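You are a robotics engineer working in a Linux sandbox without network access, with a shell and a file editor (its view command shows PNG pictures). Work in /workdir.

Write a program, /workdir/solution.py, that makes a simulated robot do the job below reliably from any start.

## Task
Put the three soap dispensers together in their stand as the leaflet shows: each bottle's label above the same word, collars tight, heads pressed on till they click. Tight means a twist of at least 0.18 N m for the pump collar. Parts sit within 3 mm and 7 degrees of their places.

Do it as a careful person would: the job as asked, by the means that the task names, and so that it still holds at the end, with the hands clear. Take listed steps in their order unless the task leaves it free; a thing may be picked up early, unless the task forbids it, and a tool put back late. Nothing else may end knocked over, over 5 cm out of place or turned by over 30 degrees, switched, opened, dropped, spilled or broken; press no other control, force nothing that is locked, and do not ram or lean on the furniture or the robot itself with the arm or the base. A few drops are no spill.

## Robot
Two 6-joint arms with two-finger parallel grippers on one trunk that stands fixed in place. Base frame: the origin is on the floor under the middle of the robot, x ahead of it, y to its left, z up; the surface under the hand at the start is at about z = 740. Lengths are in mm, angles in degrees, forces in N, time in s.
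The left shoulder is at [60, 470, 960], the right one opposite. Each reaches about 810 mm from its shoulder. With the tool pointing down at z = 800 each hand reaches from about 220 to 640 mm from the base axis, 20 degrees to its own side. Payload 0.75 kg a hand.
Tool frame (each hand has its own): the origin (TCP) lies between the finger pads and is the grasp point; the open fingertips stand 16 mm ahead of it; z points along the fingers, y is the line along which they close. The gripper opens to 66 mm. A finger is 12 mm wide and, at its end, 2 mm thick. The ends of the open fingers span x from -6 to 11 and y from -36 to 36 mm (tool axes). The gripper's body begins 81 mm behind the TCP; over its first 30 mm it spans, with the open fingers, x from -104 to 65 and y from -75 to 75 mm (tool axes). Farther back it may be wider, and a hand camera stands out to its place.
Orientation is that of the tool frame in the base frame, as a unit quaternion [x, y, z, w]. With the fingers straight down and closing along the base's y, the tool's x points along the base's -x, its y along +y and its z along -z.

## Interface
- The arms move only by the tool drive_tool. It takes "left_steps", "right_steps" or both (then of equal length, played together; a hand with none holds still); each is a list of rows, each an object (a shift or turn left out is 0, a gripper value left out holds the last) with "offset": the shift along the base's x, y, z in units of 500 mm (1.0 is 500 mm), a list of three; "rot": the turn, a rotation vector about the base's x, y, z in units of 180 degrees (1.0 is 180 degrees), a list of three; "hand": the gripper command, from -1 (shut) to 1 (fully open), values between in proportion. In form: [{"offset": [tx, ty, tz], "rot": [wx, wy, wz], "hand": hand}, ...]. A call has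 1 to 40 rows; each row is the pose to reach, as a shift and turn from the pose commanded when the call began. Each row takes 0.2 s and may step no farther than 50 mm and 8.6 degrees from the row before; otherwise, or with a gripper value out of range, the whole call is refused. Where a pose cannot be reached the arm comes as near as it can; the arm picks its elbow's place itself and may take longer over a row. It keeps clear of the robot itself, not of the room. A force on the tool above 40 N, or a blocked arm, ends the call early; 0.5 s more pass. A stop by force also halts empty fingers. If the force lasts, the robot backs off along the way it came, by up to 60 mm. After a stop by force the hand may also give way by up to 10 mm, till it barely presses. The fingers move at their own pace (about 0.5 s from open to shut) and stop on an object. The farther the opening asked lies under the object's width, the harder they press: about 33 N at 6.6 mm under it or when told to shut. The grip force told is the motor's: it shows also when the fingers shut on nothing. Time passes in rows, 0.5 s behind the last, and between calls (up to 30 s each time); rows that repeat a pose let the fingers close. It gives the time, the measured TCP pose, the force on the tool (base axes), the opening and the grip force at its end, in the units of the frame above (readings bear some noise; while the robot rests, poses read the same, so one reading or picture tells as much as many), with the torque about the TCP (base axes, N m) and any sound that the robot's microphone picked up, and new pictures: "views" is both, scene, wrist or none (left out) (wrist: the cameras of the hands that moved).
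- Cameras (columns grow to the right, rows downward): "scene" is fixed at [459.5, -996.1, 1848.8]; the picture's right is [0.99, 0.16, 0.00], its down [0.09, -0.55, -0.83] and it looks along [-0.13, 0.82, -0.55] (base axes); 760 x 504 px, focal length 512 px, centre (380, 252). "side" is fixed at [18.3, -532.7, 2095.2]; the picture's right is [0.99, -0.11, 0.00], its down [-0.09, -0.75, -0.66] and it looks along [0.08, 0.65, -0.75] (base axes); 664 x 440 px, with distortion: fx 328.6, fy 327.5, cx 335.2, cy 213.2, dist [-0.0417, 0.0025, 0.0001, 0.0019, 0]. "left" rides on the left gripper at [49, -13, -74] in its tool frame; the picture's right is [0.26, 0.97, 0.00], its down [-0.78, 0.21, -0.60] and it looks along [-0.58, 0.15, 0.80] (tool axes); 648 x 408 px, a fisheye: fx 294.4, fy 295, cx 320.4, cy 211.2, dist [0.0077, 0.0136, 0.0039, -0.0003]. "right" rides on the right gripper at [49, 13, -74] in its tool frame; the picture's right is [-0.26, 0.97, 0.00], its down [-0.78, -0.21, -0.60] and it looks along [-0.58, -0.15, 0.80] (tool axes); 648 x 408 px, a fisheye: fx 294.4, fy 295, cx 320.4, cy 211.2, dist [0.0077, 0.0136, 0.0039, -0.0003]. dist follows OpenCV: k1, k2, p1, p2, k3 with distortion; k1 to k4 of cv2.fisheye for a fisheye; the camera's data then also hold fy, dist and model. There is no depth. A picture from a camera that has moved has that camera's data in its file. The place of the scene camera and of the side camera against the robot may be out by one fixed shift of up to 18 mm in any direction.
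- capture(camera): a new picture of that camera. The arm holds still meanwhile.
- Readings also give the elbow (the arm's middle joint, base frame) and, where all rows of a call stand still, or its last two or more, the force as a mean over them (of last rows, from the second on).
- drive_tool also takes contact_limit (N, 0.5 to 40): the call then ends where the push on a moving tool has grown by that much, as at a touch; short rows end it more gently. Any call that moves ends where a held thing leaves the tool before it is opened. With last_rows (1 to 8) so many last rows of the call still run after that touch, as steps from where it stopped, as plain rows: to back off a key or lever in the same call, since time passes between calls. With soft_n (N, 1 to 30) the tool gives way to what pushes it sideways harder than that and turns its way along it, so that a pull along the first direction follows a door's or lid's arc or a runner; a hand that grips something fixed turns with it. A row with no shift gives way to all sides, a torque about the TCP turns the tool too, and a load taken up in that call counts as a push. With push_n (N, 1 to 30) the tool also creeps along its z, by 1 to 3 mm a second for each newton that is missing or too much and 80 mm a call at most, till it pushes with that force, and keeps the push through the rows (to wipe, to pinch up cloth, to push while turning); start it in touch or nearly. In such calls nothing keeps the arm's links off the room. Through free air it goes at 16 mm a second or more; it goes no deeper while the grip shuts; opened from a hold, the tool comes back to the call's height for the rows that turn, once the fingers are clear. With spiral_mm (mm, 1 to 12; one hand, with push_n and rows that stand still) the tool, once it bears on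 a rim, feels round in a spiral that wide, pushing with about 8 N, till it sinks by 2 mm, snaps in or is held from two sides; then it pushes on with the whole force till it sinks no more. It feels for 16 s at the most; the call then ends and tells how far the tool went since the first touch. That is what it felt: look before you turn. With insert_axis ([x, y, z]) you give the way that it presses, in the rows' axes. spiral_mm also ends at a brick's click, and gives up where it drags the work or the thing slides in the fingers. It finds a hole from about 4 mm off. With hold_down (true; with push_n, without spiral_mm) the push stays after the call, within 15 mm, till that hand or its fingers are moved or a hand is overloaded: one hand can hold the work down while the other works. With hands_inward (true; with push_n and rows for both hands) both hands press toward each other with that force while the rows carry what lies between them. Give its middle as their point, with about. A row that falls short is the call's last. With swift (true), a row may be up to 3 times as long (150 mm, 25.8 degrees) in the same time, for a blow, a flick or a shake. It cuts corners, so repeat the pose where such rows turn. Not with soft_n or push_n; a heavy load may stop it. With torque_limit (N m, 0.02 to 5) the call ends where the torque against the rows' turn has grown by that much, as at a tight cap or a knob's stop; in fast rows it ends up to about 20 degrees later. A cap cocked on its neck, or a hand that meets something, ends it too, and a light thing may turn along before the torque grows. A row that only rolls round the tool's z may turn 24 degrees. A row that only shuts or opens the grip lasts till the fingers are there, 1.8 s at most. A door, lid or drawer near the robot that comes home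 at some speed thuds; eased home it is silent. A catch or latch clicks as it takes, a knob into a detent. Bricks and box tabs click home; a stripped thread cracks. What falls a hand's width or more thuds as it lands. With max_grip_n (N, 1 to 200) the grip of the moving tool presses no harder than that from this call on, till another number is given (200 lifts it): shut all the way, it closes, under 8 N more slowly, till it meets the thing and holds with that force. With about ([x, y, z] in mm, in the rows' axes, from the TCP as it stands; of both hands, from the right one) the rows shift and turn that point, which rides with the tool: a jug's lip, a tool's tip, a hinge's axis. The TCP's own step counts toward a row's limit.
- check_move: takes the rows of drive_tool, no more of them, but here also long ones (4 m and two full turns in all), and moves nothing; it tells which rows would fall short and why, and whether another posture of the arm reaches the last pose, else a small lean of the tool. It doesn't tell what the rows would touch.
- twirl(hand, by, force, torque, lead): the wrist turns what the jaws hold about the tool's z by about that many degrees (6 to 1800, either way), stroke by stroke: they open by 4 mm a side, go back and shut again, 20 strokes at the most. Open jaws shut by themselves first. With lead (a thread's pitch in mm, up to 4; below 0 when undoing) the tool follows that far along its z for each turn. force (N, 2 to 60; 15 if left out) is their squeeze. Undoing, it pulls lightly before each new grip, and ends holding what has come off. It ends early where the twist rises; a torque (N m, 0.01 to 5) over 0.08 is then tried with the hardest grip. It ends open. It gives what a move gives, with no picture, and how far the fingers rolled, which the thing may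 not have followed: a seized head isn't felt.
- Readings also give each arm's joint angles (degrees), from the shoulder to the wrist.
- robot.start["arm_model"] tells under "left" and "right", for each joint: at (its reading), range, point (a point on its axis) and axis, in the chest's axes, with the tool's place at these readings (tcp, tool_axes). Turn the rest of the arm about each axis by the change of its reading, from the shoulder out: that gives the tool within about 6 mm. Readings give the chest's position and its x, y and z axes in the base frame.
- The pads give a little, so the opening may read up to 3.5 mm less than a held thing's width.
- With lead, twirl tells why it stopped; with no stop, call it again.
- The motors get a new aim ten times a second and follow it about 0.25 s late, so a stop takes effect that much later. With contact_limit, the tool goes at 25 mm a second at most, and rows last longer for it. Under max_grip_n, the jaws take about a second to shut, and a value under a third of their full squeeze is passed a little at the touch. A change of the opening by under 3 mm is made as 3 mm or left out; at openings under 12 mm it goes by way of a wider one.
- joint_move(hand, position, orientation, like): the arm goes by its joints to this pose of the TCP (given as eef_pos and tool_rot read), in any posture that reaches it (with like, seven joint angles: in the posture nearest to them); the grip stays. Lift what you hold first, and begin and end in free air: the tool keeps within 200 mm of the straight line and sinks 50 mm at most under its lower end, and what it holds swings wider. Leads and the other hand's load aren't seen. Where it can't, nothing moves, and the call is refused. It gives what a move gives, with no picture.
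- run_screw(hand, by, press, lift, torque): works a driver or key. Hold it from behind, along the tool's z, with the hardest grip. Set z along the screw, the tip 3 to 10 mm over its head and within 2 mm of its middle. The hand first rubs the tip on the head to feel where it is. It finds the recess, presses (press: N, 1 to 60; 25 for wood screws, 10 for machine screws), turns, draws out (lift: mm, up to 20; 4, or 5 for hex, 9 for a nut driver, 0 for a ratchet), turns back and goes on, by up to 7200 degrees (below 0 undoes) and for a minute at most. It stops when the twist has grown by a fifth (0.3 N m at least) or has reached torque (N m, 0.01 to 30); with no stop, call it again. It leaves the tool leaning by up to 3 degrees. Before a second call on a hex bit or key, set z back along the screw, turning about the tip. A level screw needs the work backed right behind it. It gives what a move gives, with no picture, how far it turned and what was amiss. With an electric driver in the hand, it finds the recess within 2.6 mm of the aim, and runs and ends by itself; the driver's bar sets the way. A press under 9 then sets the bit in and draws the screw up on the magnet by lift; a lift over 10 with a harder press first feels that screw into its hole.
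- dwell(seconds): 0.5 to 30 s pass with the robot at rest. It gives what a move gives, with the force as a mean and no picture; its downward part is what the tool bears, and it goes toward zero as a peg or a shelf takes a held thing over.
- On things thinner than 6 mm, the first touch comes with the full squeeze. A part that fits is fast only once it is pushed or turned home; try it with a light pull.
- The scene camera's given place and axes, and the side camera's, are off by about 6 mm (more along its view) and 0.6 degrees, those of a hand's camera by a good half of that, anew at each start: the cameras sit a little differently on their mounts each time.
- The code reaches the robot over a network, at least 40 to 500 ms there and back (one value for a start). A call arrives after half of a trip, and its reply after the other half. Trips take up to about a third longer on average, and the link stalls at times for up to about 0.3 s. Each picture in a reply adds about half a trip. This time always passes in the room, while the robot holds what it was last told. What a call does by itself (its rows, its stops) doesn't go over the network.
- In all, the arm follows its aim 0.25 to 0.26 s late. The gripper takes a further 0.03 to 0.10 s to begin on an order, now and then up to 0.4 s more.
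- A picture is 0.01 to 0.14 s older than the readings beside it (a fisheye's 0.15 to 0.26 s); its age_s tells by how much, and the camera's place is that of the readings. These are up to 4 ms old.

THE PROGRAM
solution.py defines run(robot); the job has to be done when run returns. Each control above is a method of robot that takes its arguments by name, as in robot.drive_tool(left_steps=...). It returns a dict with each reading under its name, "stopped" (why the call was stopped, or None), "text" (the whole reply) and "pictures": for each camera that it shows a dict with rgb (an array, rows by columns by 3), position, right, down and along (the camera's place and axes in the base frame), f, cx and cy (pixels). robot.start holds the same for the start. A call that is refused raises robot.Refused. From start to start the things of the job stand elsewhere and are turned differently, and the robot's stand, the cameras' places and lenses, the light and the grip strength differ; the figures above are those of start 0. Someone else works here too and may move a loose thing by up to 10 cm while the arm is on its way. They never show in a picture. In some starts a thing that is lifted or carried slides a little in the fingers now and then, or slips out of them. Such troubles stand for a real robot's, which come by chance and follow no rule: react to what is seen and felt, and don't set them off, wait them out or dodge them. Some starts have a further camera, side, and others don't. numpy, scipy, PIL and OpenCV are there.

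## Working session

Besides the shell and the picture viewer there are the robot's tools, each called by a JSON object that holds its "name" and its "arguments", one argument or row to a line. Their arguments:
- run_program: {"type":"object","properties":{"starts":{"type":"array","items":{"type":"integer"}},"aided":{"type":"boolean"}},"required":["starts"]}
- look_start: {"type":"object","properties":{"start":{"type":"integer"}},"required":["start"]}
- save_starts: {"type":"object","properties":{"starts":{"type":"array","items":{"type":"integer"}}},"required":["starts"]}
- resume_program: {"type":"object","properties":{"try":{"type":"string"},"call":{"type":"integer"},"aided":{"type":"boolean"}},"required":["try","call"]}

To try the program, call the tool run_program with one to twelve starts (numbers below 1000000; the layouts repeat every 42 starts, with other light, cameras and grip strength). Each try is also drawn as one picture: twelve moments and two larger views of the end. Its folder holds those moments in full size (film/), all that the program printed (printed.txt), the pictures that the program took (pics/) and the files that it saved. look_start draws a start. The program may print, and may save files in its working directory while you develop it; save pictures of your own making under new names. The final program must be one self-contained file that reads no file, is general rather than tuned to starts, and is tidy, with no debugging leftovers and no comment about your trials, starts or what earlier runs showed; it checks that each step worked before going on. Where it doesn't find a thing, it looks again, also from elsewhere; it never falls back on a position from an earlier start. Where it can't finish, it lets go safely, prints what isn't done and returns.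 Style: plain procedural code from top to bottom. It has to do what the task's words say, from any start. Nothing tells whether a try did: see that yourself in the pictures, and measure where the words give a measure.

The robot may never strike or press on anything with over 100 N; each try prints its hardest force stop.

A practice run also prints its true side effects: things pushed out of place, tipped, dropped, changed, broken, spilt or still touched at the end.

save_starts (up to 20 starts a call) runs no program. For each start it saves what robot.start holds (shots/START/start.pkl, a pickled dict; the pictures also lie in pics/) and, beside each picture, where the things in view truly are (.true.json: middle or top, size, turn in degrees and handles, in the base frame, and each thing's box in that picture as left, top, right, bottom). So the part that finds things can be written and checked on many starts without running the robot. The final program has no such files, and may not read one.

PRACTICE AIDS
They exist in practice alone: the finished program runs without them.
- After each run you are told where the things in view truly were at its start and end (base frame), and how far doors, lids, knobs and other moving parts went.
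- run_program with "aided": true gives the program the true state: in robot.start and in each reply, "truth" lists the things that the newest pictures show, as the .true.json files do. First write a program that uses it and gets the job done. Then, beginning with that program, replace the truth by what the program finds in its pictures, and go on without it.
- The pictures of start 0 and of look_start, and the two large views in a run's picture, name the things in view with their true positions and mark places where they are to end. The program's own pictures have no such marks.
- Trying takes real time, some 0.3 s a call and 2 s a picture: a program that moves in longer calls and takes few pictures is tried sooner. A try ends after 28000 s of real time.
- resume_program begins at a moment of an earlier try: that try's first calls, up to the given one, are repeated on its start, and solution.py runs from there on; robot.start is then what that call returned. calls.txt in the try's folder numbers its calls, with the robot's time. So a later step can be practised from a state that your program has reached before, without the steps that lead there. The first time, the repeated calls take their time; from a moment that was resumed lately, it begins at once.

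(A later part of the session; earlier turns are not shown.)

{"name": "run_program", "arguments": {
  "starts": [853,869,871,875,880,881,850,872,857,876,855,873],
  "aided": true
}}

```text
start 853: the program ran to its end; ended at 104 s after 33 calls; force stops 0; side effects: sd collar1 on the floor; picture: runs/014_start853/film.png
truly, at the start (base frame, mm): dispenser stand middle [529.0, 39.0, 769.0], turned 94.0 degrees; blue dispenser bottle middle [353.0, 162.0, 805.0], turned 152.0 degrees; neck seal middle [431.0, 139.0, 756.0], turned 53.0 degrees; soap pump middle [547.0, -158.0, 816.0], turned -90.0 degrees; pump spring middle [581.0, 272.0, 760.0], turned 14.0 degrees; green dispenser bottle middle [472.0, 602.0, 765.0], turned -71.0 degrees; neck seal middle [554.0, 506.0, 756.0], turned 57.0 degrees; soap pump middle [548.0, -213.0, 816.0], turned -90.0 degrees; pump spring middle [279.0, 307.0, 760.0], turned -51.0 degrees; orange dispenser bottle middle [619.0, 120.0, 805.0], turned 98.0 degrees; neck seal middle [436.0, 65.0, 756.0], turned 105.0 degrees; soap pump middle [548.0, -268.0, 816.0], turned -90.0 degrees; pump spring middle [343.0, -123.0, 760.0], turned 92.0 degrees; pump collar middle [495.0, 257.0, 761.0], turned -125.0 degrees; pump head middle [304.0, -197.0, 762.0], turned -91.0 degrees; pump collar middle [307.0, -65.0, 761.0], turned -24.0 degrees
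truly, at the end (base frame, mm): dispenser stand middle [314.0, -43.0, 769.0], turned 92.0 degrees; blue dispenser bottle middle [348.0, 164.0, 805.0], turned 143.0 degrees; neck seal middle [264.0, 89.0, 752.0], turned -88.0 degrees; soap pump middle [547.0, -158.0, 816.0], turned -90.0 degrees; green dispenser bottle middle [472.0, 602.0, 765.0], turned -71.0 degrees; neck seal middle [554.0, 506.0, 756.0], turned 57.0 degrees; soap pump middle [547.0, -213.0, 816.0], turned -90.0 degrees; pump spring middle [279.0, 307.0, 760.0], turned -51.0 degrees; orange dispenser bottle middle [619.0, 120.0, 805.0], turned 98.0 degrees; neck seal middle [263.0, 41.0, 749.0], turned 88.0 degrees; soap pump middle [548.0, -268.0, 816.0], turned -90.0 degrees; pump spring middle [131.0, -105.0, 54.0], turned 12.0 degrees; pump collar middle [495.0, 257.0, 761.0], turned -125.0 degrees; pump head middle [304.0, -197.0, 762.0], turned -91.0 degrees; pump collar middle [489.0, -1001.0, 17.0], turned 104.0 degrees; pump head middle [420.0, -174.0, 762.0], turned -27.0 degrees

start 869: the program ran to its end; ended at 107 s after 33 calls; force stops 0; side effects: none; picture: runs/014_start869/film.png
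truly, at the start (base frame, mm): dispenser stand middle [556.0, 207.0, 769.0], turned 115.0 degrees; blue dispenser bottle middle [463.0, 391.0, 805.0], turned 78.0 degrees; soap pump middle [556.0, -55.0, 816.0], turned -89.0 degrees; pump spring middle [311.0, -39.0, 760.0], turned 59.0 degrees; green dispenser bottle middle [522.0, 696.0, 765.0], turned -24.0 degrees; neck seal middle [438.0, 153.0, 756.0], turned -174.0 degrees; soap pump middle [556.0, -110.0, 816.0], turned -89.0 degrees; pump spring middle [407.0, -132.0, 760.0], turned 80.0 degrees; orange dispenser bottle middle [565.0, 513.0, 805.0], turned 100.0 degrees; soap pump middle [557.0, -165.0, 816.0], turned -89.0 degrees; pump spring middle [342.0, -91.0, 760.0], turned 70.0 degrees; pump collar middle [304.0, 369.0, 761.0], turned 140.0 degrees; pump head middle [310.0, 57.0, 762.0], turned -105.0 degrees; pump collar middle [342.0, 549.0, 761.0], turned 148.0 degrees; pump head middle [471.0, -43.0, 762.0], turned 28.0 degrees; pump collar middle [417.0, 217.0, 761.0], turned 169.0 degrees
truly, at the end (base frame, mm): dispenser stand middle [315.0, -51.0, 769.0], turned 91.0 degrees; blue dispenser bottle middle [463.0, 391.0, 805.0], turned 78.0 degrees; soap pump middle [536.0, -96.0, 816.0], turned -90.0 degrees; pump spring middle [265.0, -45.0, 748.0], turned 91.0 degrees; green dispenser bottle middle [522.0, 696.0, 765.0], turned -24.0 degrees; neck seal middle [266.0, 71.0, 749.0], turned -24.0 degrees; soap pump middle [553.0, -148.0, 816.0], turned -83.0 degrees; pump spring middle [405.0, -193.0, 760.0], turned 110.0 degrees; orange dispenser bottle middle [565.0, 513.0, 805.0], turned 100.0 degrees; soap pump middle [569.0, -202.0, 816.0], turned -106.0 degrees; pump spring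 middle [267.0, -101.0, 748.0], turned 88.0 degrees; pump collar middle [303.0, 369.0, 761.0], turned 140.0 degrees; pump head middle [207.0, -74.0, 55.0], turned 24.0 degrees; pump collar middle [342.0, 549.0, 761.0], turned 148.0 degrees; pump head middle [395.0, -164.0, 762.0], turned 172.0 degrees; pump collar middle [308.0, 159.0, 761.0], turned 85.0 degrees

start 871: the program ran to its end; ended at 123 s after 33 calls; force stops 0; side effects: none; picture: runs/014_start871/film.png
truly, at the start (base frame, mm): dispenser stand middle [512.0, -76.0, 768.0], turned -179.0 degrees; blue dispenser bottle middle [496.0, 91.0, 805.0], turned 10.0 degrees; neck seal middle [300.0, 9.0, 756.0], turned -65.0 degrees; soap pump middle [545.0, -274.0, 816.0], turned -90.0 degrees; pump spring middle [420.0, -148.0, 760.0], turned -176.0 degrees; green dispenser bottle middle [618.0, 120.0, 805.0], turned 71.0 degrees; neck seal middle [334.0, 127.0, 756.0], turned -16.0 degrees; soap pump middle [545.0, -329.0, 816.0], turned -90.0 degrees; pump spring middle [407.0, 190.0, 760.0], turned -103.0 degrees; orange dispenser bottle middle [581.0, 363.0, 805.0], turned 122.0 degrees; neck seal middle [583.0, 295.0, 756.0], turned -117.0 degrees; soap pump middle [545.0, -384.0, 816.0], turned -90.0 degrees; pump spring middle [293.0, 99.0, 760.0], turned -167.0 degrees; pump collar middle [341.0, 333.0, 761.0], turned 73.0 degrees; pump head middle [352.0, -172.0, 762.0], turned -123.0 degrees; pump collar middle [421.0, -192.0, 761.0], turned -88.0 degrees
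truly, at the end (base frame, mm): dispenser stand middle [449.0, -139.0, 768.0], turned -154.0 degrees; blue dispenser bottle middle [419.0, 73.0, 805.0], turned 8.0 degrees; neck seal middle [221.0, -3.0, 756.0], turned -67.0 degrees; soap pump middle [457.0, -294.0, 816.0], turned -91.0 degrees; pump spring middle [374.0, -230.0, 760.0], turned 170.0 degrees; green dispenser bottle middle [541.0, 97.0, 805.0], turned 69.0 degrees; neck seal middle [258.0, 113.0, 756.0], turned -18.0 degrees; soap pump middle [455.0, -348.0, 816.0], turned -91.0 degrees; pump spring middle [333.0, 174.0, 760.0], turned -105.0 degrees; orange dispenser bottle middle [512.0, 341.0, 805.0], turned 121.0 degrees; neck seal middle [512.0, 274.0, 756.0], turned -119.0 degrees; soap pump middle [454.0, -402.0, 816.0], turned -91.0 degrees; pump spring middle [215.0, 87.0, 760.0], turned -169.0 degrees; pump collar middle [271.0, 319.0, 761.0], turned 72.0 degrees; pump head middle [267.0, -186.0, 762.0], turned -124.0 degrees; pump collar middle [355.0, -249.0, 761.0], turned -108.0 degrees

start 875: the program ran to its end; ended at 116 s after 33 calls; force stops 0; side effects: none; picture: runs/014_start875/film.png
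truly, at the start (base frame, mm): dispenser stand middle [521.0, 149.0, 769.0], turned -92.0 degrees; blue dispenser bottle middle [616.0, 268.0, 805.0], turned 125.0 degrees; neck seal middle [390.0, 474.0, 756.0], turned 70.0 degrees; soap pump middle [552.0, -87.0, 816.0], turned -92.0 degrees; pump spring middle [341.0, 413.0, 760.0], turned 154.0 degrees; green dispenser bottle middle [517.0, 665.0, 765.0], turned 129.0 degrees; neck seal middle [327.0, 163.0, 756.0], turned -78.0 degrees; soap pump middle [550.0, -142.0, 816.0], turned -92.0 degrees; pump spring middle [561.0, 306.0, 760.0], turned -1.0 degrees; orange dispenser bottle middle [470.0, 579.0, 805.0], turned -81.0 degrees; neck seal middle [642.0, 370.0, 756.0], turned -165.0 degrees; soap pump middle [548.0, -197.0, 816.0], turned -92.0 degrees; pump spring middle [636.0, -112.0, 748.0], turned 78.0 degrees; pump collar middle [417.0, 366.0, 761.0], turned 2.0 degrees; pump head middle [316.0, -99.0, 762.0], turned -124.0 degrees; pump collar middle [339.0, 293.0, 761.0], turned 9.0 degrees
truly, at the end (base frame, mm): dispenser stand middle [313.0, -50.0, 769.0], turned -90.0 degrees; blue dispenser bottle middle [616.0, 268.0, 805.0], turned 125.0 degrees; neck seal middle [390.0, 474.0, 756.0], turned 70.0 degrees; soap pump middle [552.0, -87.0, 816.0], turned -92.0 degrees; pump spring middle [341.0, 413.0, 760.0], turned 154.0 degrees; green dispenser bottle middle [517.0, 665.0, 765.0], turned 129.0 degrees; neck seal middle [327.0, 163.0, 756.0], turned -78.0 degrees; soap pump middle [550.0, -142.0, 816.0], turned -92.0 degrees; pump spring middle [561.0, 306.0, 760.0], turned -1.0 degrees; orange dispenser bottle middle [470.0, 579.0, 805.0], turned -81.0 degrees; neck seal middle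 [642.0, 370.0, 756.0], turned -165.0 degrees; soap pump middle [548.0, -197.0, 816.0], turned -92.0 degrees; pump spring middle [636.0, -112.0, 748.0], turned 78.0 degrees; pump collar middle [417.0, 366.0, 761.0], turned 2.0 degrees; pump head middle [131.0, -142.0, 55.0], turned 56.0 degrees; pump collar middle [339.0, 293.0, 761.0], turned 9.0 degrees

start 880: the program ran to its end; ended at 112 s after 33 calls; force stops 0; side effects: none; picture: runs/014_start880/film.png
truly, at the start (base frame, mm): dispenser stand middle [516.0, 85.0, 769.0], turned -89.0 degrees; blue dispenser bottle middle [489.0, 276.0, 805.0], turned -78.0 degrees; neck seal middle [312.0, 262.0, 756.0], turned -49.0 degrees; soap pump middle [559.0, -150.0, 816.0], turned -89.0 degrees; pump spring middle [648.0, 271.0, 748.0], turned -89.0 degrees; green dispenser bottle middle [311.0, 371.0, 805.0], turned 173.0 degrees; neck seal middle [619.0, 161.0, 756.0], turned -120.0 degrees; soap pump middle [559.0, -205.0, 816.0], turned -89.0 degrees; pump spring middle [415.0, -247.0, 760.0], turned 28.0 degrees; orange dispenser bottle middle [615.0, 33.0, 805.0], turned -102.0 degrees; neck seal middle [446.0, 217.0, 756.0], turned -119.0 degrees; soap pump middle [560.0, -260.0, 816.0], turned -89.0 degrees; pump spring middle [395.0, -33.0, 760.0], turned 9.0 degrees; pump collar middle [387.0, 480.0, 761.0], turned 32.0 degrees; pump head middle [357.0, -319.0, 762.0], turned -86.0 degrees; pump collar middle [435.0, 107.0, 761.0], turned -109.0 degrees
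truly, at the end (base frame, mm): dispenser stand middle [318.0, -48.0, 769.0], turned -88.0 degrees; blue dispenser bottle middle [489.0, 276.0, 805.0], turned -78.0 degrees; neck seal middle [312.0, 262.0, 756.0], turned -49.0 degrees; soap pump middle [559.0, -150.0, 816.0], turned -89.0 degrees; green dispenser bottle middle [311.0, 371.0, 805.0], turned 173.0 degrees; neck seal middle [619.0, 161.0, 756.0], turned -120.0 degrees; soap pump middle [559.0, -205.0, 816.0], turned -89.0 degrees; pump spring middle [415.0, -247.0, 760.0], turned 28.0 degrees; orange dispenser bottle middle [615.0, 33.0, 805.0], turned -102.0 degrees; soap pump middle [560.0, -260.0, 816.0], turned -89.0 degrees; pump spring middle [269.0, -56.0, 748.0], turned -88.0 degrees; pump collar middle [387.0, 480.0, 761.0], turned 32.0 degrees; pump head middle [357.0, -319.0, 762.0], turned -86.0 degrees; pump collar middle [257.0, 60.0, 749.0], turned 152.0 degrees; pump head middle [448.0, -145.0, 762.0], turned -83.0 degrees; pump collar middle [370.0, 235.0, 761.0], turned -4.0 degrees

start 881: the program ran to its end; ended at 104 s after 33 calls; force stops 0; side effects: sd head0 on the floor; sd bottle2 is still touched; picture: runs/014_start881/film.png
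truly, at the start (base frame, mm): dispenser stand middle [474.0, 91.0, 769.0], turned -92.0 degrees; blue dispenser bottle middle [497.0, 601.0, 765.0], turned -17.0 degrees; neck seal middle [535.0, 313.0, 756.0], turned 166.0 degrees; soap pump middle [505.0, -145.0, 816.0], turned -92.0 degrees; pump spring middle [573.0, 166.0, 760.0], turned 36.0 degrees; green dispenser bottle middle [333.0, 361.0, 805.0], turned 129.0 degrees; neck seal middle [451.0, 357.0, 756.0], turned -86.0 degrees; soap pump middle [503.0, -200.0, 816.0], turned -92.0 degrees; pump spring middle [458.0, 276.0, 760.0], turned 33.0 degrees; orange dispenser bottle middle [293.0, 106.0, 805.0], turned 135.0 degrees; neck seal middle [584.0, 250.0, 756.0], turned -45.0 degrees; soap pump middle [501.0, -255.0, 816.0], turned -92.0 degrees; pump spring middle [304.0, -287.0, 760.0], turned -140.0 degrees; pump collar middle [566.0, 64.0, 761.0], turned 83.0 degrees; pump head middle [391.0, -12.0, 762.0], turned -77.0 degrees; pump collar middle [495.0, 407.0, 761.0], turned 28.0 degrees
truly, at the end (base frame, mm): dispenser stand middle [262.0, -45.0, 769.0], turned -91.0 degrees; blue dispenser bottle middle [497.0, 601.0, 765.0], turned -17.0 degrees; neck seal middle [535.0, 313.0, 756.0], turned 166.0 degrees; soap pump middle [505.0, -145.0, 816.0], turned -92.0 degrees; pump spring middle [573.0, 166.0, 760.0], turned 36.0 degrees; green dispenser bottle middle [333.0, 361.0, 805.0], turned 129.0 degrees; neck seal middle [451.0, 357.0, 756.0], turned -86.0 degrees; soap pump middle [503.0, -200.0, 816.0], turned -92.0 degrees; pump spring middle [458.0, 276.0, 760.0], turned 33.0 degrees; orange dispenser bottle middle [199.0, 85.0, 793.0], turned 90.0 degrees; neck seal middle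 [584.0, 250.0, 756.0], turned -45.0 degrees; soap pump middle [501.0, -255.0, 816.0], turned -92.0 degrees; pump spring middle [304.0, -287.0, 760.0], turned -140.0 degrees; pump collar middle [566.0, 64.0, 761.0], turned 83.0 degrees; pump head middle [227.0, -110.0, 10.0], turned 100.0 degrees; pump collar middle [495.0, 407.0, 761.0], turned 28.0 degrees

start 850: the program ran to its end; ended at 122 s after 33 calls; force stops 0; side effects: none; picture: runs/014_start850/film.png
truly, at the start (base frame, mm): dispenser stand middle [511.0, 99.0, 769.0], turned 0.0 degrees; blue dispenser bottle middle [331.0, 509.0, 805.0], turned -2.0 degrees; neck seal middle [387.0, 297.0, 756.0], turned -149.0 degrees; soap pump middle [568.0, -47.0, 816.0], turned -89.0 degrees; pump spring middle [636.0, 276.0, 760.0], turned -54.0 degrees; green dispenser bottle middle [573.0, 495.0, 805.0], turned 59.0 degrees; neck seal middle [373.0, 452.0, 756.0], turned 46.0 degrees; soap pump middle [569.0, -102.0, 816.0], turned -89.0 degrees; pump spring middle [355.0, -210.0, 760.0], turned -164.0 degrees; orange dispenser bottle middle [571.0, 590.0, 805.0], turned 24.0 degrees; neck seal middle [469.0, 620.0, 756.0], turned 94.0 degrees; soap pump middle [569.0, -157.0, 816.0], turned -89.0 degrees; pump spring middle [595.0, 197.0, 760.0], turned 107.0 degrees; pump collar middle [321.0, 445.0, 761.0], turned -16.0 degrees; pump head middle [606.0, -252.0, 762.0], turned 71.0 degrees; pump collar middle [317.0, 64.0, 761.0], turned 74.0 degrees
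truly, at the end (base frame, mm): dispenser stand middle [359.0, -71.0, 769.0], turned 76.0 degrees; blue dispenser bottle middle [330.0, 509.0, 805.0], turned -2.0 degrees; neck seal middle [387.0, 297.0, 756.0], turned -149.0 degrees; soap pump middle [568.0, -47.0, 816.0], turned -89.0 degrees; pump spring middle [636.0, 276.0, 760.0], turned -54.0 degrees; green dispenser bottle middle [573.0, 494.0, 805.0], turned 59.0 degrees; neck seal middle [373.0, 452.0, 756.0], turned 46.0 degrees; soap pump middle [568.0, -102.0, 816.0], turned -89.0 degrees; pump spring middle [354.0, -217.0, 760.0], turned -162.0 degrees; orange dispenser bottle middle [570.0, 589.0, 805.0], turned 24.0 degrees; neck seal middle [469.0, 620.0, 756.0], turned 94.0 degrees; soap pump middle [569.0, -157.0, 816.0], turned -89.0 degrees; pump spring middle [595.0, 197.0, 760.0], turned 107.0 degrees; pump collar middle [321.0, 445.0, 761.0], turned -16.0 degrees; pump head middle [606.0, -252.0, 762.0], turned 71.0 degrees; pump collar middle [316.0, 63.0, 761.0], turned 74.0 degrees

start 872: the program ran to its end; ended at 106 s after 33 calls; force stops 0; side effects: none; picture: runs/014_start872/film.png
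truly, at the start (base frame, mm): dispenser stand middle [417.0, 202.0, 769.0], turned 5.0 degrees; blue dispenser bottle middle [618.0, 381.0, 805.0], turned 62.0 degrees; neck seal middle [490.0, 459.0, 756.0], turned -38.0 degrees; soap pump middle [561.0, -66.0, 816.0], turned -90.0 degrees; pump spring middle [655.0, 295.0, 748.0], turned 86.0 degrees; green dispenser bottle middle [347.0, 436.0, 805.0], turned 93.0 degrees; soap pump middle [562.0, -121.0, 816.0], turned -90.0 degrees; pump spring middle [401.0, 71.0, 760.0], turned -176.0 degrees; orange dispenser bottle middle [422.0, 564.0, 805.0], turned 145.0 degrees; neck seal middle [312.0, 117.0, 756.0], turned 120.0 degrees; soap pump middle [562.0, -176.0, 816.0], turned -90.0 degrees; pump spring middle [439.0, -298.0, 748.0], turned -35.0 degrees; pump collar middle [516.0, 335.0, 761.0], turned 6.0 degrees; pump head middle [615.0, 68.0, 762.0], turned 162.0 degrees; pump collar middle [310.0, 33.0, 761.0], turned -36.0 degrees; pump head middle [303.0, -90.0, 762.0], turned 176.0 degrees
truly, at the end (base frame, mm): dispenser stand middle [277.0, -44.0, 766.0], turned 77.0 degrees; blue dispenser bottle middle [618.0, 381.0, 805.0], turned 62.0 degrees; neck seal middle [490.0, 459.0, 756.0], turned -38.0 degrees; soap pump middle [561.0, -66.0, 816.0], turned -90.0 degrees; pump spring middle [655.0, 295.0, 748.0], turned 86.0 degrees; green dispenser bottle middle [347.0, 435.0, 805.0], turned 93.0 degrees; neck seal middle [546.0, 605.0, 756.0], turned 100.0 degrees; soap pump middle [562.0, -121.0, 816.0], turned -90.0 degrees; pump spring middle [405.0, 66.0, 760.0], turned -172.0 degrees; orange dispenser bottle middle [422.0, 564.0, 805.0], turned 145.0 degrees; neck seal middle [356.0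, -14.0, 756.0], turned -133.0 degrees; soap pump middle [562.0, -176.0, 816.0], turned -90.0 degrees; pump spring middle [439.0, -298.0, 748.0], turned -35.0 degrees; pump collar middle [516.0, 335.0, 761.0], turned 6.0 degrees; pump head middle [615.0, 68.0, 762.0], turned 162.0 degrees; pump collar middle [347.0, -44.0, 761.0], turned 26.0 degrees

start 857: the program ran to its end; ended at 116 s after 29 calls; force stops 0; side effects: sd collar1 is still touched; sd bottle2 is still touched; picture: runs/014_start857/film.png
truly, at the start (base frame, mm): dispenser stand middle [522.0, -24.0, 769.0], turned 95.0 degrees; blue dispenser bottle middle [396.0, 343.0, 805.0], turned -162.0 degrees; neck seal middle [423.0, 263.0, 756.0], turned -94.0 degrees; soap pump middle [507.0, -278.0, 816.0], turned -89.0 degrees; pump spring middle [337.0, 91.0, 760.0], turned -8.0 degrees; green dispenser bottle middle [612.0, 185.0, 794.0], turned 180.0 degrees; neck seal middle [343.0, 174.0, 756.0], turned -135.0 degrees; soap pump middle [508.0, -333.0, 816.0], turned -89.0 degrees; pump spring middle [312.0, -410.0, 760.0], turned 124.0 degrees; orange dispenser bottle middle [374.0, -135.0, 805.0], turned 145.0 degrees; neck seal middle [292.0, 211.0, 756.0], turned -173.0 degrees; soap pump middle [509.0, -388.0, 816.0], turned -89.0 degrees; pump spring middle [375.0, 79.0, 760.0], turned 13.0 degrees; pump collar middle [504.0, 406.0, 757.0], turned 143.0 degrees; pump head middle [317.0, -266.0, 762.0], turned 151.0 degrees; pump collar middle [437.0, 0.0, 761.0], turned 37.0 degrees
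truly, at the end (base frame, mm): dispenser stand middle [279.0, -54.0, 769.0], turned 86.0 degrees; blue dispenser bottle middle [396.0, 343.0, 805.0], turned -162.0 degrees; neck seal middle [423.0, 263.0, 756.0], turned -94.0 degrees; soap pump middle [506.0, -278.0, 816.0], turned -89.0 degrees; pump spring middle [322.0, 98.0, 760.0], turned -23.0 degrees; green dispenser bottle middle [612.0, 185.0, 794.0], turned 180.0 degrees; neck seal middle [343.0, 174.0, 756.0], turned -135.0 degrees; soap pump middle [508.0, -333.0, 816.0], turned -89.0 degrees; pump spring middle [312.0, -410.0, 760.0], turned 124.0 degrees; orange dispenser bottle middle [202.0, -155.0, 804.0], turned 177.0 degrees; neck seal middle [291.0, 211.0, 756.0], turned -173.0 degrees; soap pump middle [509.0, -388.0, 816.0], turned -89.0 degrees; pump spring middle [239.0, 76.0, 760.0], turned 14.0 degrees; pump collar middle [504.0, 406.0, 757.0], turned 143.0 degrees; pump head middle [317.0, -266.0, 762.0], turned 151.0 degrees; pump collar middle [97.0, -4.0, 156.0], turned 94.0 degrees

start 876: the program ran to its end; ended at 105 s after 33 calls; force stops 0; side effects: none; picture: runs/014_start876/film.png
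truly, at the start (base frame, mm): dispenser stand middle [509.0, 68.0, 769.0], turned -89.0 degrees; blue dispenser bottle middle [664.0, 174.0, 795.0], turned 0.0 degrees; neck seal middle [353.0, 462.0, 756.0], turned 84.0 degrees; soap pump middle [554.0, -166.0, 816.0], turned -89.0 degrees; pump spring middle [464.0, 289.0, 760.0], turned -158.0 degrees; green dispenser bottle middle [512.0, 354.0, 805.0], turned -54.0 degrees; neck seal middle [370.0, 112.0, 756.0], turned -68.0 degrees; soap pump middle [555.0, -221.0, 816.0], turned -89.0 degrees; pump spring middle [603.0, 66.0, 760.0], turned 74.0 degrees; orange dispenser bottle middle [547.0, 468.0, 805.0], turned 102.0 degrees; neck seal middle [322.0, 317.0, 756.0], turned 122.0 degrees; soap pump middle [556.0, -276.0, 816.0], turned -89.0 degrees; pump spring middle [624.0, -121.0, 760.0], turned -86.0 degrees; pump collar middle [315.0, -29.0, 761.0], turned -137.0 degrees; pump head middle [413.0, -274.0, 762.0], turned -47.0 degrees; pump collar middle [390.0, 201.0, 761.0], turned 116.0 degrees
truly, at the end (base frame, mm): dispenser stand middle [311.0, -47.0, 769.0], turned -90.0 degrees; blue dispenser bottle middle [664.0, 174.0, 795.0], turned 0.0 degrees; neck seal middle [353.0, 462.0, 756.0], turned 84.0 degrees; soap pump middle [554.0, -166.0, 816.0], turned -89.0 degrees; green dispenser bottle middle [512.0, 354.0, 805.0], turned -54.0 degrees; neck seal middle [263.0, 87.0, 749.0], turned -156.0 degrees; soap pump middle [555.0, -221.0, 816.0], turned -89.0 degrees; pump spring middle [603.0, 66.0, 760.0], turned 74.0 degrees; orange dispenser bottle middle [546.0, 468.0, 805.0], turned 102.0 degrees; neck seal middle [322.0, 317.0, 756.0], turned 122.0 degrees; soap pump middle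 [556.0, -276.0, 816.0], turned -89.0 degrees; pump collar middle [254.0, -37.0, 749.0], turned -170.0 degrees; pump head middle [413.0, -274.0, 762.0], turned -47.0 degrees; pump collar middle [390.0, 201.0, 761.0], turned 116.0 degrees; pump head middle [426.0, -340.0, 762.0], turned -66.0 degrees; pump collar middle [315.0, -206.0, 761.0], turned 159.0 degrees

start 855: the program ran to its end; ended at 121 s after 33 calls; force stops 0; side effects: none; picture: runs/014_start855/film.png
truly, at the start (base frame, mm): dispenser stand middle [612.0, 137.0, 769.0], turned -89.0 degrees; blue dispenser bottle middle [466.0, 616.0, 805.0], turned -121.0 degrees; neck seal middle [494.0, 429.0, 756.0], turned 48.0 degrees; soap pump middle [566.0, -58.0, 816.0], turned -90.0 degrees; pump spring middle [451.0, 93.0, 760.0], turned 180.0 degrees; green dispenser bottle middle [490.0, 318.0, 805.0], turned 6.0 degrees; soap pump middle [566.0, -113.0, 816.0], turned -90.0 degrees; pump spring middle [297.0, 224.0, 760.0], turned 18.0 degrees; orange dispenser bottle middle [351.0, 432.0, 805.0], turned -148.0 degrees; neck seal middle [393.0, 548.0, 756.0], turned -52.0 degrees; soap pump middle [566.0, -168.0, 816.0], turned -90.0 degrees; pump spring middle [348.0, 147.0, 760.0], turned -131.0 degrees; pump collar middle [513.0, 105.0, 761.0], turned 152.0 degrees; pump head middle [319.0, -20.0, 762.0], turned -1.0 degrees; pump collar middle [426.0, -18.0, 761.0], turned 51.0 degrees; pump head middle [351.0, -103.0, 762.0], turned -81.0 degrees
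truly, at the end (base frame, mm): dispenser stand middle [385.0, 14.0, 769.0], turned -96.0 degrees; blue dispenser bottle middle [465.0, 615.0, 805.0], turned -121.0 degrees; neck seal middle [494.0, 428.0, 756.0], turned 48.0 degrees; soap pump middle [565.0, -60.0, 816.0], turned -89.0 degrees; pump spring middle [342.0, 83.0, 760.0], turned -169.0 degrees; green dispenser bottle middle [489.0, 317.0, 805.0], turned 6.0 degrees; neck seal middle [573.0, 613.0, 756.0], turned 178.0 degrees; soap pump middle [566.0, -115.0, 816.0], turned -89.0 degrees; pump spring middle [297.0, 223.0, 760.0], turned 18.0 degrees; orange dispenser bottle middle [351.0, 432.0, 805.0], turned -148.0 degrees; soap pump middle [567.0, -170.0, 816.0], turned -89.0 degrees; pump spring middle [348.0, 147.0, 760.0], turned -131.0 degrees; pump collar middle [337.0, 108.0, 761.0], turned 128.0 degrees; pump head middle [312.0, -19.0, 762.0], turned -26.0 degrees; pump collar middle [315.0, -57.0, 761.0], turned 7.0 degrees; pump head middle [342.0, -132.0, 762.0], turned -100.0 degrees

start 873: the program ran to its end; ended at 103 s after 33 calls; force stops 0; side effects: sd collar1 on the floor; picture: runs/014_start873/film.png
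truly, at the start (base frame, mm): dispenser stand middle [558.0, 135.0, 769.0], turned -90.0 degrees; blue dispenser bottle middle [419.0, 444.0, 805.0], turned -126.0 degrees; neck seal middle [658.0, 340.0, 756.0], turned 137.0 degrees; soap pump middle [598.0, -100.0, 816.0], turned -90.0 degrees; pump spring middle [329.0, 183.0, 760.0], turned -114.0 degrees; green dispenser bottle middle [496.0, 574.0, 805.0], turned -91.0 degrees; neck seal middle [447.0, 61.0, 756.0], turned 180.0 degrees; soap pump middle [598.0, -155.0, 816.0], turned -90.0 degrees; pump spring middle [389.0, -79.0, 760.0], turned 102.0 degrees; orange dispenser bottle middle [654.0, 87.0, 805.0], turned 70.0 degrees; neck seal middle [629.0, 258.0, 756.0], turned -86.0 degrees; soap pump middle [598.0, -210.0, 816.0], turned -90.0 degrees; pump spring middle [435.0, -273.0, 760.0], turned 32.0 degrees; pump collar middle [478.0, 227.0, 761.0], turned 44.0 degrees; pump head middle [665.0, 185.0, 762.0], turned -168.0 degrees; pump collar middle [358.0, 16.0, 761.0], turned 159.0 degrees
truly, at the end (base frame, mm): dispenser stand middle [352.0, -49.0, 769.0], turned -91.0 degrees; blue dispenser bottle middle [419.0, 444.0, 805.0], turned -126.0 degrees; neck seal middle [658.0, 340.0, 756.0], turned 137.0 degrees; soap pump middle [598.0, -100.0, 816.0], turned -90.0 degrees; pump spring middle [329.0, 182.0, 760.0], turned -114.0 degrees; green dispenser bottle middle [496.0, 574.0, 805.0], turned -91.0 degrees; neck seal middle [305.0, 31.0, 744.0], turned -36.0 degrees; soap pump middle [598.0, -155.0, 816.0], turned -90.0 degrees; pump spring middle [129.0, -122.0, 54.0], turned -103.0 degrees; orange dispenser bottle middle [654.0, 87.0, 805.0], turned 70.0 degrees; soap pump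 middle [598.0, -210.0, 816.0], turned -90.0 degrees; pump spring middle [434.0, -273.0, 760.0], turned 32.0 degrees; pump collar middle [430.0, 217.0, 761.0], turned 12.0 degrees; pump head middle [665.0, 185.0, 762.0], turned -168.0 degrees; pump collar middle [265.0, -91.0, 9.0], turned -125.0 degrees; pump head middle [323.0, 127.0, 762.0], turned -152.0 degrees
```

```bash
cd /workdir; for s in 853 871 850 872 855; do echo == $s; grep -v "miss" runs/014_start$s/dev.txt | cut -c1-330; done; grep miss runs/014_start853/dev.txt runs/014_start875/dev.txt | cut -d: -f2-
```

```text
== 853
1 1s learn ["stopped in row 1 (left hand): the force on the tool changed by as much as was asked; the commanded pose now lies on the row's line, as far along as the tool got"] [0. 0. 0. 0. 0. 0.]
2 2s  then [-0.01  0.02 -0.02 -0.    0.01 -0.01]
3 3s learn ["stopped in row 1 (right hand): the force on the tool changed by as much as was asked; the commanded pose now lies on the row's line, as far along as the tool got"] [ 0.1   0.05 -0.29 -0.12  0.02  0.08]
4 4s  then [-0.03  0.02  0.01  0.09  0.04 -0.02]
15 60s shift [-6.09  0.22 -0.82]
15 60s plan (np.float64(31.046953853642634), 'left', 45) 1 tilt 12 turn -4 [522.86  39.5  750.85] [309.46 -45.   750.85] ([529.0, 39.0, 769.0], 94.0, 0)
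17 79s look [ 0.01 -0.67  0.22] 0.5483592442538863
18 82s down [ 0.83 -2.12  7.11]
24 88s grip 38.2 33.1
25 90s pull [ 6.41 12.53 -3.38] [-0.32  0.78  3.95] want [493.4   24.63] 93 ([505.0, 38.0, 769.0], 98.0, 0) [18.5, -9.1, -7.4] [-0.45, -0.21, 0.32] 38.2 []
26 92s pull [ 0.15  6.29 -3.35] [-0.51  0.68  2.33] want [457.83  10.66] 93 ([462.0, 18.0, 769.0], 96.0, 0) [18.4, -14.4, -8.8] [0.34, 0.29, 0.34] 38.2 []
27 94s pull [-0.48  5.8  -3.09] [-0.63  0.69  2.24] want [422.26  -3.31] 92 ([426.0, 3.0, 769.0], 95.0, 0) [17.2, -15.0, -10.0] [0.34, 0.26, 0.29] 38.2 []
28 96s pull [-10.28  -1.72  -2.73] [-0.66  0.54  1.24] want [386.69 -17.28] 91 ([379.0, -19.0, 769.0], 93.0, 0) [9.8, -12.7, -9.7] [0.11, 0.1, 0.16] 38.2 []
29 98s pull [-1.48  2.75 -2.45] [-0.53  0.52  2.92] want [351.12 -31.25] 91 ([354.0, -28.0, 769.0], 94.0, 0) [11.8, -14.0, -10.0] [0.07, 0.0, 0.31] 38.2 []
30 100s pull [-4.37  1.66 -2.03] [-0.56  0.4   1.7 ] want [315.55 -45.22] 90 ([315.0, -43.0, 769.0], 92.0, 0) [11.5, -18.3, -10.2] [0.88, 0.17, 0.32] 38.2 []
31 101s open [-4.12  0.82  1.16]
32 103s end ([314.0, -43.0, 769.0], 92.0, 0)
== 871
1 1s learn ["stopped in row 1 (left hand): the force on the tool changed by as much as was asked; the commanded pose now lies on the row's line, as far along as the tool got"] [ 0.01 -0.04  0.06 -0.02 -0.18  0.01]
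2 2s  then [-0.01 -0.01  0.04 -0.   -0.03 -0.01]
3 3s learn ["stopped in row 2 (right hand): the force on the tool changed by as much as was asked; the commanded pose now lies on the row's line, as far along as the tool got"] [ 0.04  0.08 -0.03  0.   -0.05  0.04]
4 4s  then [-0.04 -0.01  0.01 -0.   -0.   -0.5 ]
15 65s shift [1.01 4.01 0.49]
15 65s plan (np.float64(6.675934588350282), 'right', 125.5) 1 tilt 0 turn 89 [513.01 -71.99 750.49] [315.33 -45.   750.49] ([512.0, -76.0, 768.0], -179.0, 1)
17 92s look [0.77 2.8  0.3 ] 0.586387602119523
18 95s down [-0.82 -0.38  6.99]
24 103s grip 19.2 26.2
25 105s pull [ 12.34 -20.16   0.29] [-1.33  1.89 -4.32] want [479.7  -69.17] -164 ([494.0, -100.0, 768.0], -170.0, 1) [22.0, 15.2, -8.8] [-0.17, -0.03, -0.46] 19.4 []
26 107s pull [ 12.67 -15.87   1.54] [-0.61  1.84 -5.67] want [446.62 -65.13] -149 ([472.0, -113.0, 769.0], -167.0, 1) [22.7, 13.7, -12.5] [-0.23, 0.01, -0.71] 21.7 []
27 110s pull [ 11.18 -16.56   2.11] [-1.05  2.13 -7.75] want [413.55 -61.1 ] -134 ([454.0, -126.0, 769.0], -163.0, 1) [21.9, 12.8, -13.4] [-0.26, 0.08, -1.02] 24.9 []
28 112s pull [ 11.43 -15.3    2.22] [ -0.98   2.08 -11.12] want [380.47 -57.07] -120 ([444.0, -133.0, 768.0], -160.0, 1) [21.2, 10.7, -13.7] [-0.26, 0.13, -1.53] 29.1 []
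29 114s pull [ 20.23 -17.75   5.13] [ -0.37   1.87 -21.2 ] want [347.4  -53.04] -105 ([447.0, -138.0, 769.0], -156.0, 1) [-3.1, -5.7, -1.0] [0.05, -0.18, -0.48] 30.0 ['stopped in row 8 (right hand): the arm was blocked; the commanded pose is now the measured one']
30 117s pull [ 22.41 -16.79   3.79] [  0.78   1.75 -30.62] want [314.32 -49.01] -90 ([449.0, -139.0, 768.0], -154.0, 1) [-3.7, -4.8, -2.0] [0.18, -0.25, -0.55] 32.1 ['stopped in row 8 (right hand): the arm was blocked; the commanded pose is now the measured one']
31 119s open [ 21.97 -15.64   4.1 ]
32 121s end ([449.0, -139.0, 768.0], -154.0, 1)
== 850
1 1s learn ["stopped in row 1 (left hand): the force on the tool changed by as much as was asked; the commanded pose now lies on the row's line, as far along as the tool got"] [ 0.01 -0.02  0.02 -0.02  0.16  0.01]
2 2s  then [ 0.    0.   -0.02 -0.    0.02 -0.  ]
3 4s learn ["stopped in row 2 (right hand): the force on the tool changed by as much as was asked; the commanded pose now lies on the row's line, as far along as the tool got"] [ 0.05  0.45 -0.57  0.16  0.11 -0.41]
4 5s  then [-0.01 -0.05  0.09 -0.   -0.04 -0.01]
15 66s shift [-9.02  5.53  2.56]
15 66s plan (np.float64(52.630214291359465), 'right', -125.5) 1 tilt 35 turn 90 [505.04 106.34 756.03] [331.32 -45.   756.03] ([511.0, 99.0, 769.0], 0.0, 0)
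17 91s look [-0.2  -0.47  1.85] 0.5918339681719654
18 94s down [-2.76 -1.03  6.34]
24 102s grip 19.0 32.8
25 105s pull [ 10.84 -15.91   0.53] [-0.62  0.43  0.23] want [484.94  75.2 ] 15 ([491.0, 61.0, 769.0], 14.0, 0) [13.3, 12.7, -7.5] [0.14, -0.82, -0.3] 19.0 []
26 107s pull [  8.2  -13.91   0.96] [-1.05  2.1  -1.03] want [456.02  50.05] 30 ([461.0, 32.0, 769.0], 26.0, 0) [13.2, 9.5, -7.8] [0.2, -0.59, -0.61] 19.6 []
27 109s pull [  6.97 -15.2    1.28] [-1.94  2.36 -2.18] want [427.1   24.91] 45 ([435.0, 2.0, 769.0], 38.0, 0) [13.0, 10.4, -2.5] [0.31, -0.51, -0.85] 19.7 []
28 111s pull [  5.15 -16.81   1.89] [-2.93  2.7  -3.25] want [398.18  -0.24] 60 ([410.0, -26.0, 769.0], 50.0, 0) [12.8, 10.1, -4.7] [0.14, -0.34, -0.89] 20.4 []
29 114s pull [  4.92 -15.73   2.2 ] [-3.95  2.04 -3.26] want [369.26 -25.38] 75 ([385.0, -48.0, 769.0], 63.0, 0) [-4.7, -3.5, -0.1] [0.11, -0.4, -1.0] 20.9 []
30 116s pull [  6.53 -16.3    2.3 ] [-4.53  1.35 -4.17] want [340.34 -50.53] 90 ([362.0, -69.0, 769.0], 77.0, 0) [-6.3, -4.6, 0.4] [0.31, -0.27, -1.11] 21.1 []
31 118s open [  2.43 -18.85   5.69]
32 120s end ([359.0, -71.0, 769.0], 76.0, 0)
== 872
1 1s learn ["stopped in row 1 (left hand): the force on the tool changed by as much as was asked; the commanded pose now lies on the row's line, as far along as the tool got"] [ 0.08 -0.02  0.03 -0.32 -0.04  0.03]
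2 2s  then [0. 0. 0. 0. 0. 0.]
3 3s learn ["stopped in row 2 (right hand): the force on the tool changed by as much as was asked; the commanded pose now lies on the row's line, as far along as the tool got"] [ 0.09  0.19 -0.28 -0.05  0.19  0.08]
4 4s  then [ 0.   -0.    0.03 -0.   -0.02 -0.46]
15 60s shift [ 0.72 -2.91  0.83]
15 60s plan (np.float64(3.108336394071615), 'left', 125.5) 1 tilt 0 turn 86 [418.1  198.9  753.11] [329.24 -45.   753.11] ([417.0, 202.0, 769.0], 5.0, 0)
17 82s look [ 0.2  -0.86 -0.56] 0.570109056102283
18 84s down [-1.91  0.81  2.69]
24 90s grip 19.2 33.2
25 92s pull [-4.73  1.98 -1.27] [-0.73  1.66 -3.14] want [402.73 160.44] 19 ([394.0, 176.0, 769.0], 12.0, 0) [15.6, -4.5, -8.1] [-0.05, -0.13, -0.59] 19.6 []
26 94s pull [-7.6   1.09 -1.13] [-0.6   1.53 -3.04] want [387.89 119.93] 33 ([373.0, 134.0, 768.0], 26.0, 1) [6.7, 1.2, -6.1] [-0.02, -0.64, -0.61] 20.0 []
27 95s pull [-9.07  0.15 -1.46] [-0.57  1.5  -3.75] want [373.05  79.43] 47 ([353.0, 91.0, 768.0], 40.0, 1) [14.5, -8.7, -7.9] [0.4, -0.05, -0.57] 19.6 []
28 97s pull [-10.99  -1.38  -1.5 ] [-0.04  1.21 -4.92] want [358.2   38.92] 61 ([331.0, 49.0, 768.0], 53.0, 0) [12.7, -7.1, -8.6] [0.22, 0.08, -0.73] 20.0 []
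29 99s pull [-13.02  -2.73  -1.41] [-0.24  0.94 -4.67] want [343.36  -1.58] 76 ([307.0, 5.0, 768.0], 64.0, 1) [8.9, -7.7, -10.7] [0.25, -0.18, -0.69] 20.4 []
30 101s pull [-17.89  -6.05  -1.06] [-0.24  0.52 -5.59] want [328.52 -42.09] 90 ([281.0, -44.0, 768.0], 77.0, 1) [-9.6, 17.3, -2.5] [-0.19, -0.26, -0.7] 20.7 []
31 103s open [-17.85  -6.53  -0.69]
32 104s end ([277.0, -44.0, 766.0], 77.0, 18)
== 855
1 1s learn ["stopped in row 1 (left hand): the force on the tool changed by as much as was asked; the commanded pose now lies on the row's line, as far along as the tool got"] [ 0.02  0.04 -0.03 -0.   -0.01 -0.1 ]
2 2s  then [-0.01 -0.03  0.03 -0.   -0.01 -0.01]
3 3s learn ["stopped in row 1 (right hand): the force on the tool changed by as much as was asked; the commanded pose now lies on the row's line, as far along as the tool got"] [ 0.03 -0.01 -0.16  0.06  0.07  0.04]
4 4s  then [ 0.   -0.01  0.03 -0.   -0.02 -0.  ]
15 61s shift [-4.63 -0.31 -1.52]
15 61s plan (np.float64(30.28061571984049), 'left', -45) 1 tilt 24 turn -0 [607.62 136.96 750.18] [329.39 -45.   750.18] ([612.0, 137.0, 769.0], -89.0, 0)
17 84s look [-0.51  1.9  -0.05] 0.2666351822946563
18 86s down [ 1.62 -2.94 17.28]
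24 93s grip 0.0 23.8
25 96s pull [-0.76 -2.66  6.12] [-1.11 -0.79 -0.28] want [565.45 108.54] -90 ([582.0, 159.0, 769.0], -93.0, 0) [14.2, -5.0, -5.4] [-0.15, -0.27, -0.15] 0.0 []
26 98s pull [17.21 19.94 12.57] [-0.8  -1.52  2.07] want [519.17  77.89] -90 ([560.0, 154.0, 769.0], -98.0, 0) [18.2, -2.0, -1.7] [0.2, 0.03, 0.01] 0.0 []
27 101s pull [38.63 33.67 14.05] [-0.79 -2.37  4.03] want [472.88  47.25] -90 ([538.0, 145.0, 769.0], -100.0, 0) [12.6, 7.6, 7.4] [0.14, -0.47, -0.21] 0.0 []
28 105s pull [22.89 15.27 13.89] [-0.75 -1.83  2.04] want [426.6  16.6] -90 ([475.0, 97.0, 769.0], -99.0, 0) [3.0, 13.0, 11.0] [0.1, -0.36, -0.2] 0.0 []
29 108s pull [28.78 14.52 14.82] [-1.2  -1.97  2.77] want [380.31 -14.04] -90 ([435.0, 65.0, 769.0], -98.0, 0) [2.6, 16.4, 7.9] [0.08, -0.3, -0.21] 0.0 []
30 111s pull [22.52  4.9  15.07] [-1.54 -1.84  1.79] want [334.02 -44.69] -90 ([383.0, 26.0, 769.0], -97.0, 0) [3.3, 12.9, 8.6] [-0.02, -0.24, -0.2] 0.0 []
31 117s open [33.85 16.4  14.84]
32 119s end ([385.0, 14.0, 769.0], -96.0, 0)
5 6s miss [-0.36 -0.98 -0.18  0.13  0.03 -0.22] [-0.36 -1.41  0.18  0.55  0.04 -0.24] []
6 8s miss [-0.73 -1.09 -0.44  0.74  0.68 -1.06] [-0.31 -1.6   1.43  0.21 -1.01 -0.3 ] []
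7 14s miss [-0.57 -0.73 -0.57  0.78  0.62 -0.78] [-0.45  1.45 -3.58  1.11  2.99 -0.07] []
8 20s miss [-0.43  0.59 -2.29  0.65  2.36 -0.26] [-0.33 -0.8  -0.1   0.77  0.21 -0.62] []
10 30s miss [ 0.14 -0.56 -0.47 -0.6   0.02  0.06] [-0.32  0.04 -1.78  0.98  2.08 -0.21] []
11 36s miss [-0.31 -0.99  0.07  0.82 -0.09 -0.06] [-0.73 -0.66 -0.63  0.99  0.73 -1.01] []
12 41s miss [ 0.38 -0.18 -1.04 -0.87  0.89  0.54] [-0.77 -0.98 -1.05  0.72  1.32 -0.5 ] []
13 48s miss [-0.11 -0.55  0.    0.41 -0.12 -0.09] [ 0.21 -0.59 -0.73 -0.88  0.51  0.37] []
14 54s miss [-0.49  0.15 -1.54  1.03  1.28 -0.35] [-1.09 -0.74 -0.9   1.93  1.57 -1.92] []
15 60s miss [-0.04 -0.97  0.27 -0.13 -0.43 -0.14] [-0.42 -1.43 -0.08  0.51  0.17 -0.88] []
5 8s miss [ 0.23 -0.58 -0.46 -0.31  0.21  0.19] [-0.44 -1.33 -0.35  0.46  0.58 -0.64] []
6 11s miss [ 0.07 -0.89 -0.3   0.08  0.18 -0.17] [-0.23 -1.67  1.43  0.04 -0.89 -0.48] []
7 17s miss [-0.11 -0.87 -0.17  0.34  0.19 -0.59] [-0.36  1.15 -3.08  1.01  2.82 -0.5 ] []
8 23s miss [-0.42 -0.05 -0.85  0.89  0.94 -0.52] [-0.42 -0.97 -0.23  0.8   0.07 -1.19] []
10 34s miss [ 0.3  -0.35 -0.69 -0.67  0.35 -0.17] [-0.53 -0.08 -1.84  1.04  2.51 -1.07] []
11 40s miss [-0.2  -0.81  0.15  0.35 -0.41 -0.47] [-0.68 -0.79 -0.81  0.98  0.93 -1.43] []
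12 46s miss [ 0.65  0.01 -0.99 -1.18  1.    0.35] [-0.83 -0.88 -1.1   0.78  0.09 -1.4 ] []
13 53s miss [ 0.1  -0.57  0.38 -0.13 -0.48 -0.1 ] [ 0.04 -0.97 -0.39 -0.56  0.44 -0.58] []
14 60s miss [-0.42 -0.2  -0.72  0.92  0.35 -0.63] [-1.01 -1.06 -1.02  2.14  1.89 -2.44] []
15 66s miss [ 0.05 -0.48 -0.26 -0.5  -0.1  -0.51] [-0.5  -1.65 -0.25  0.49  0.26 -1.72] []
```

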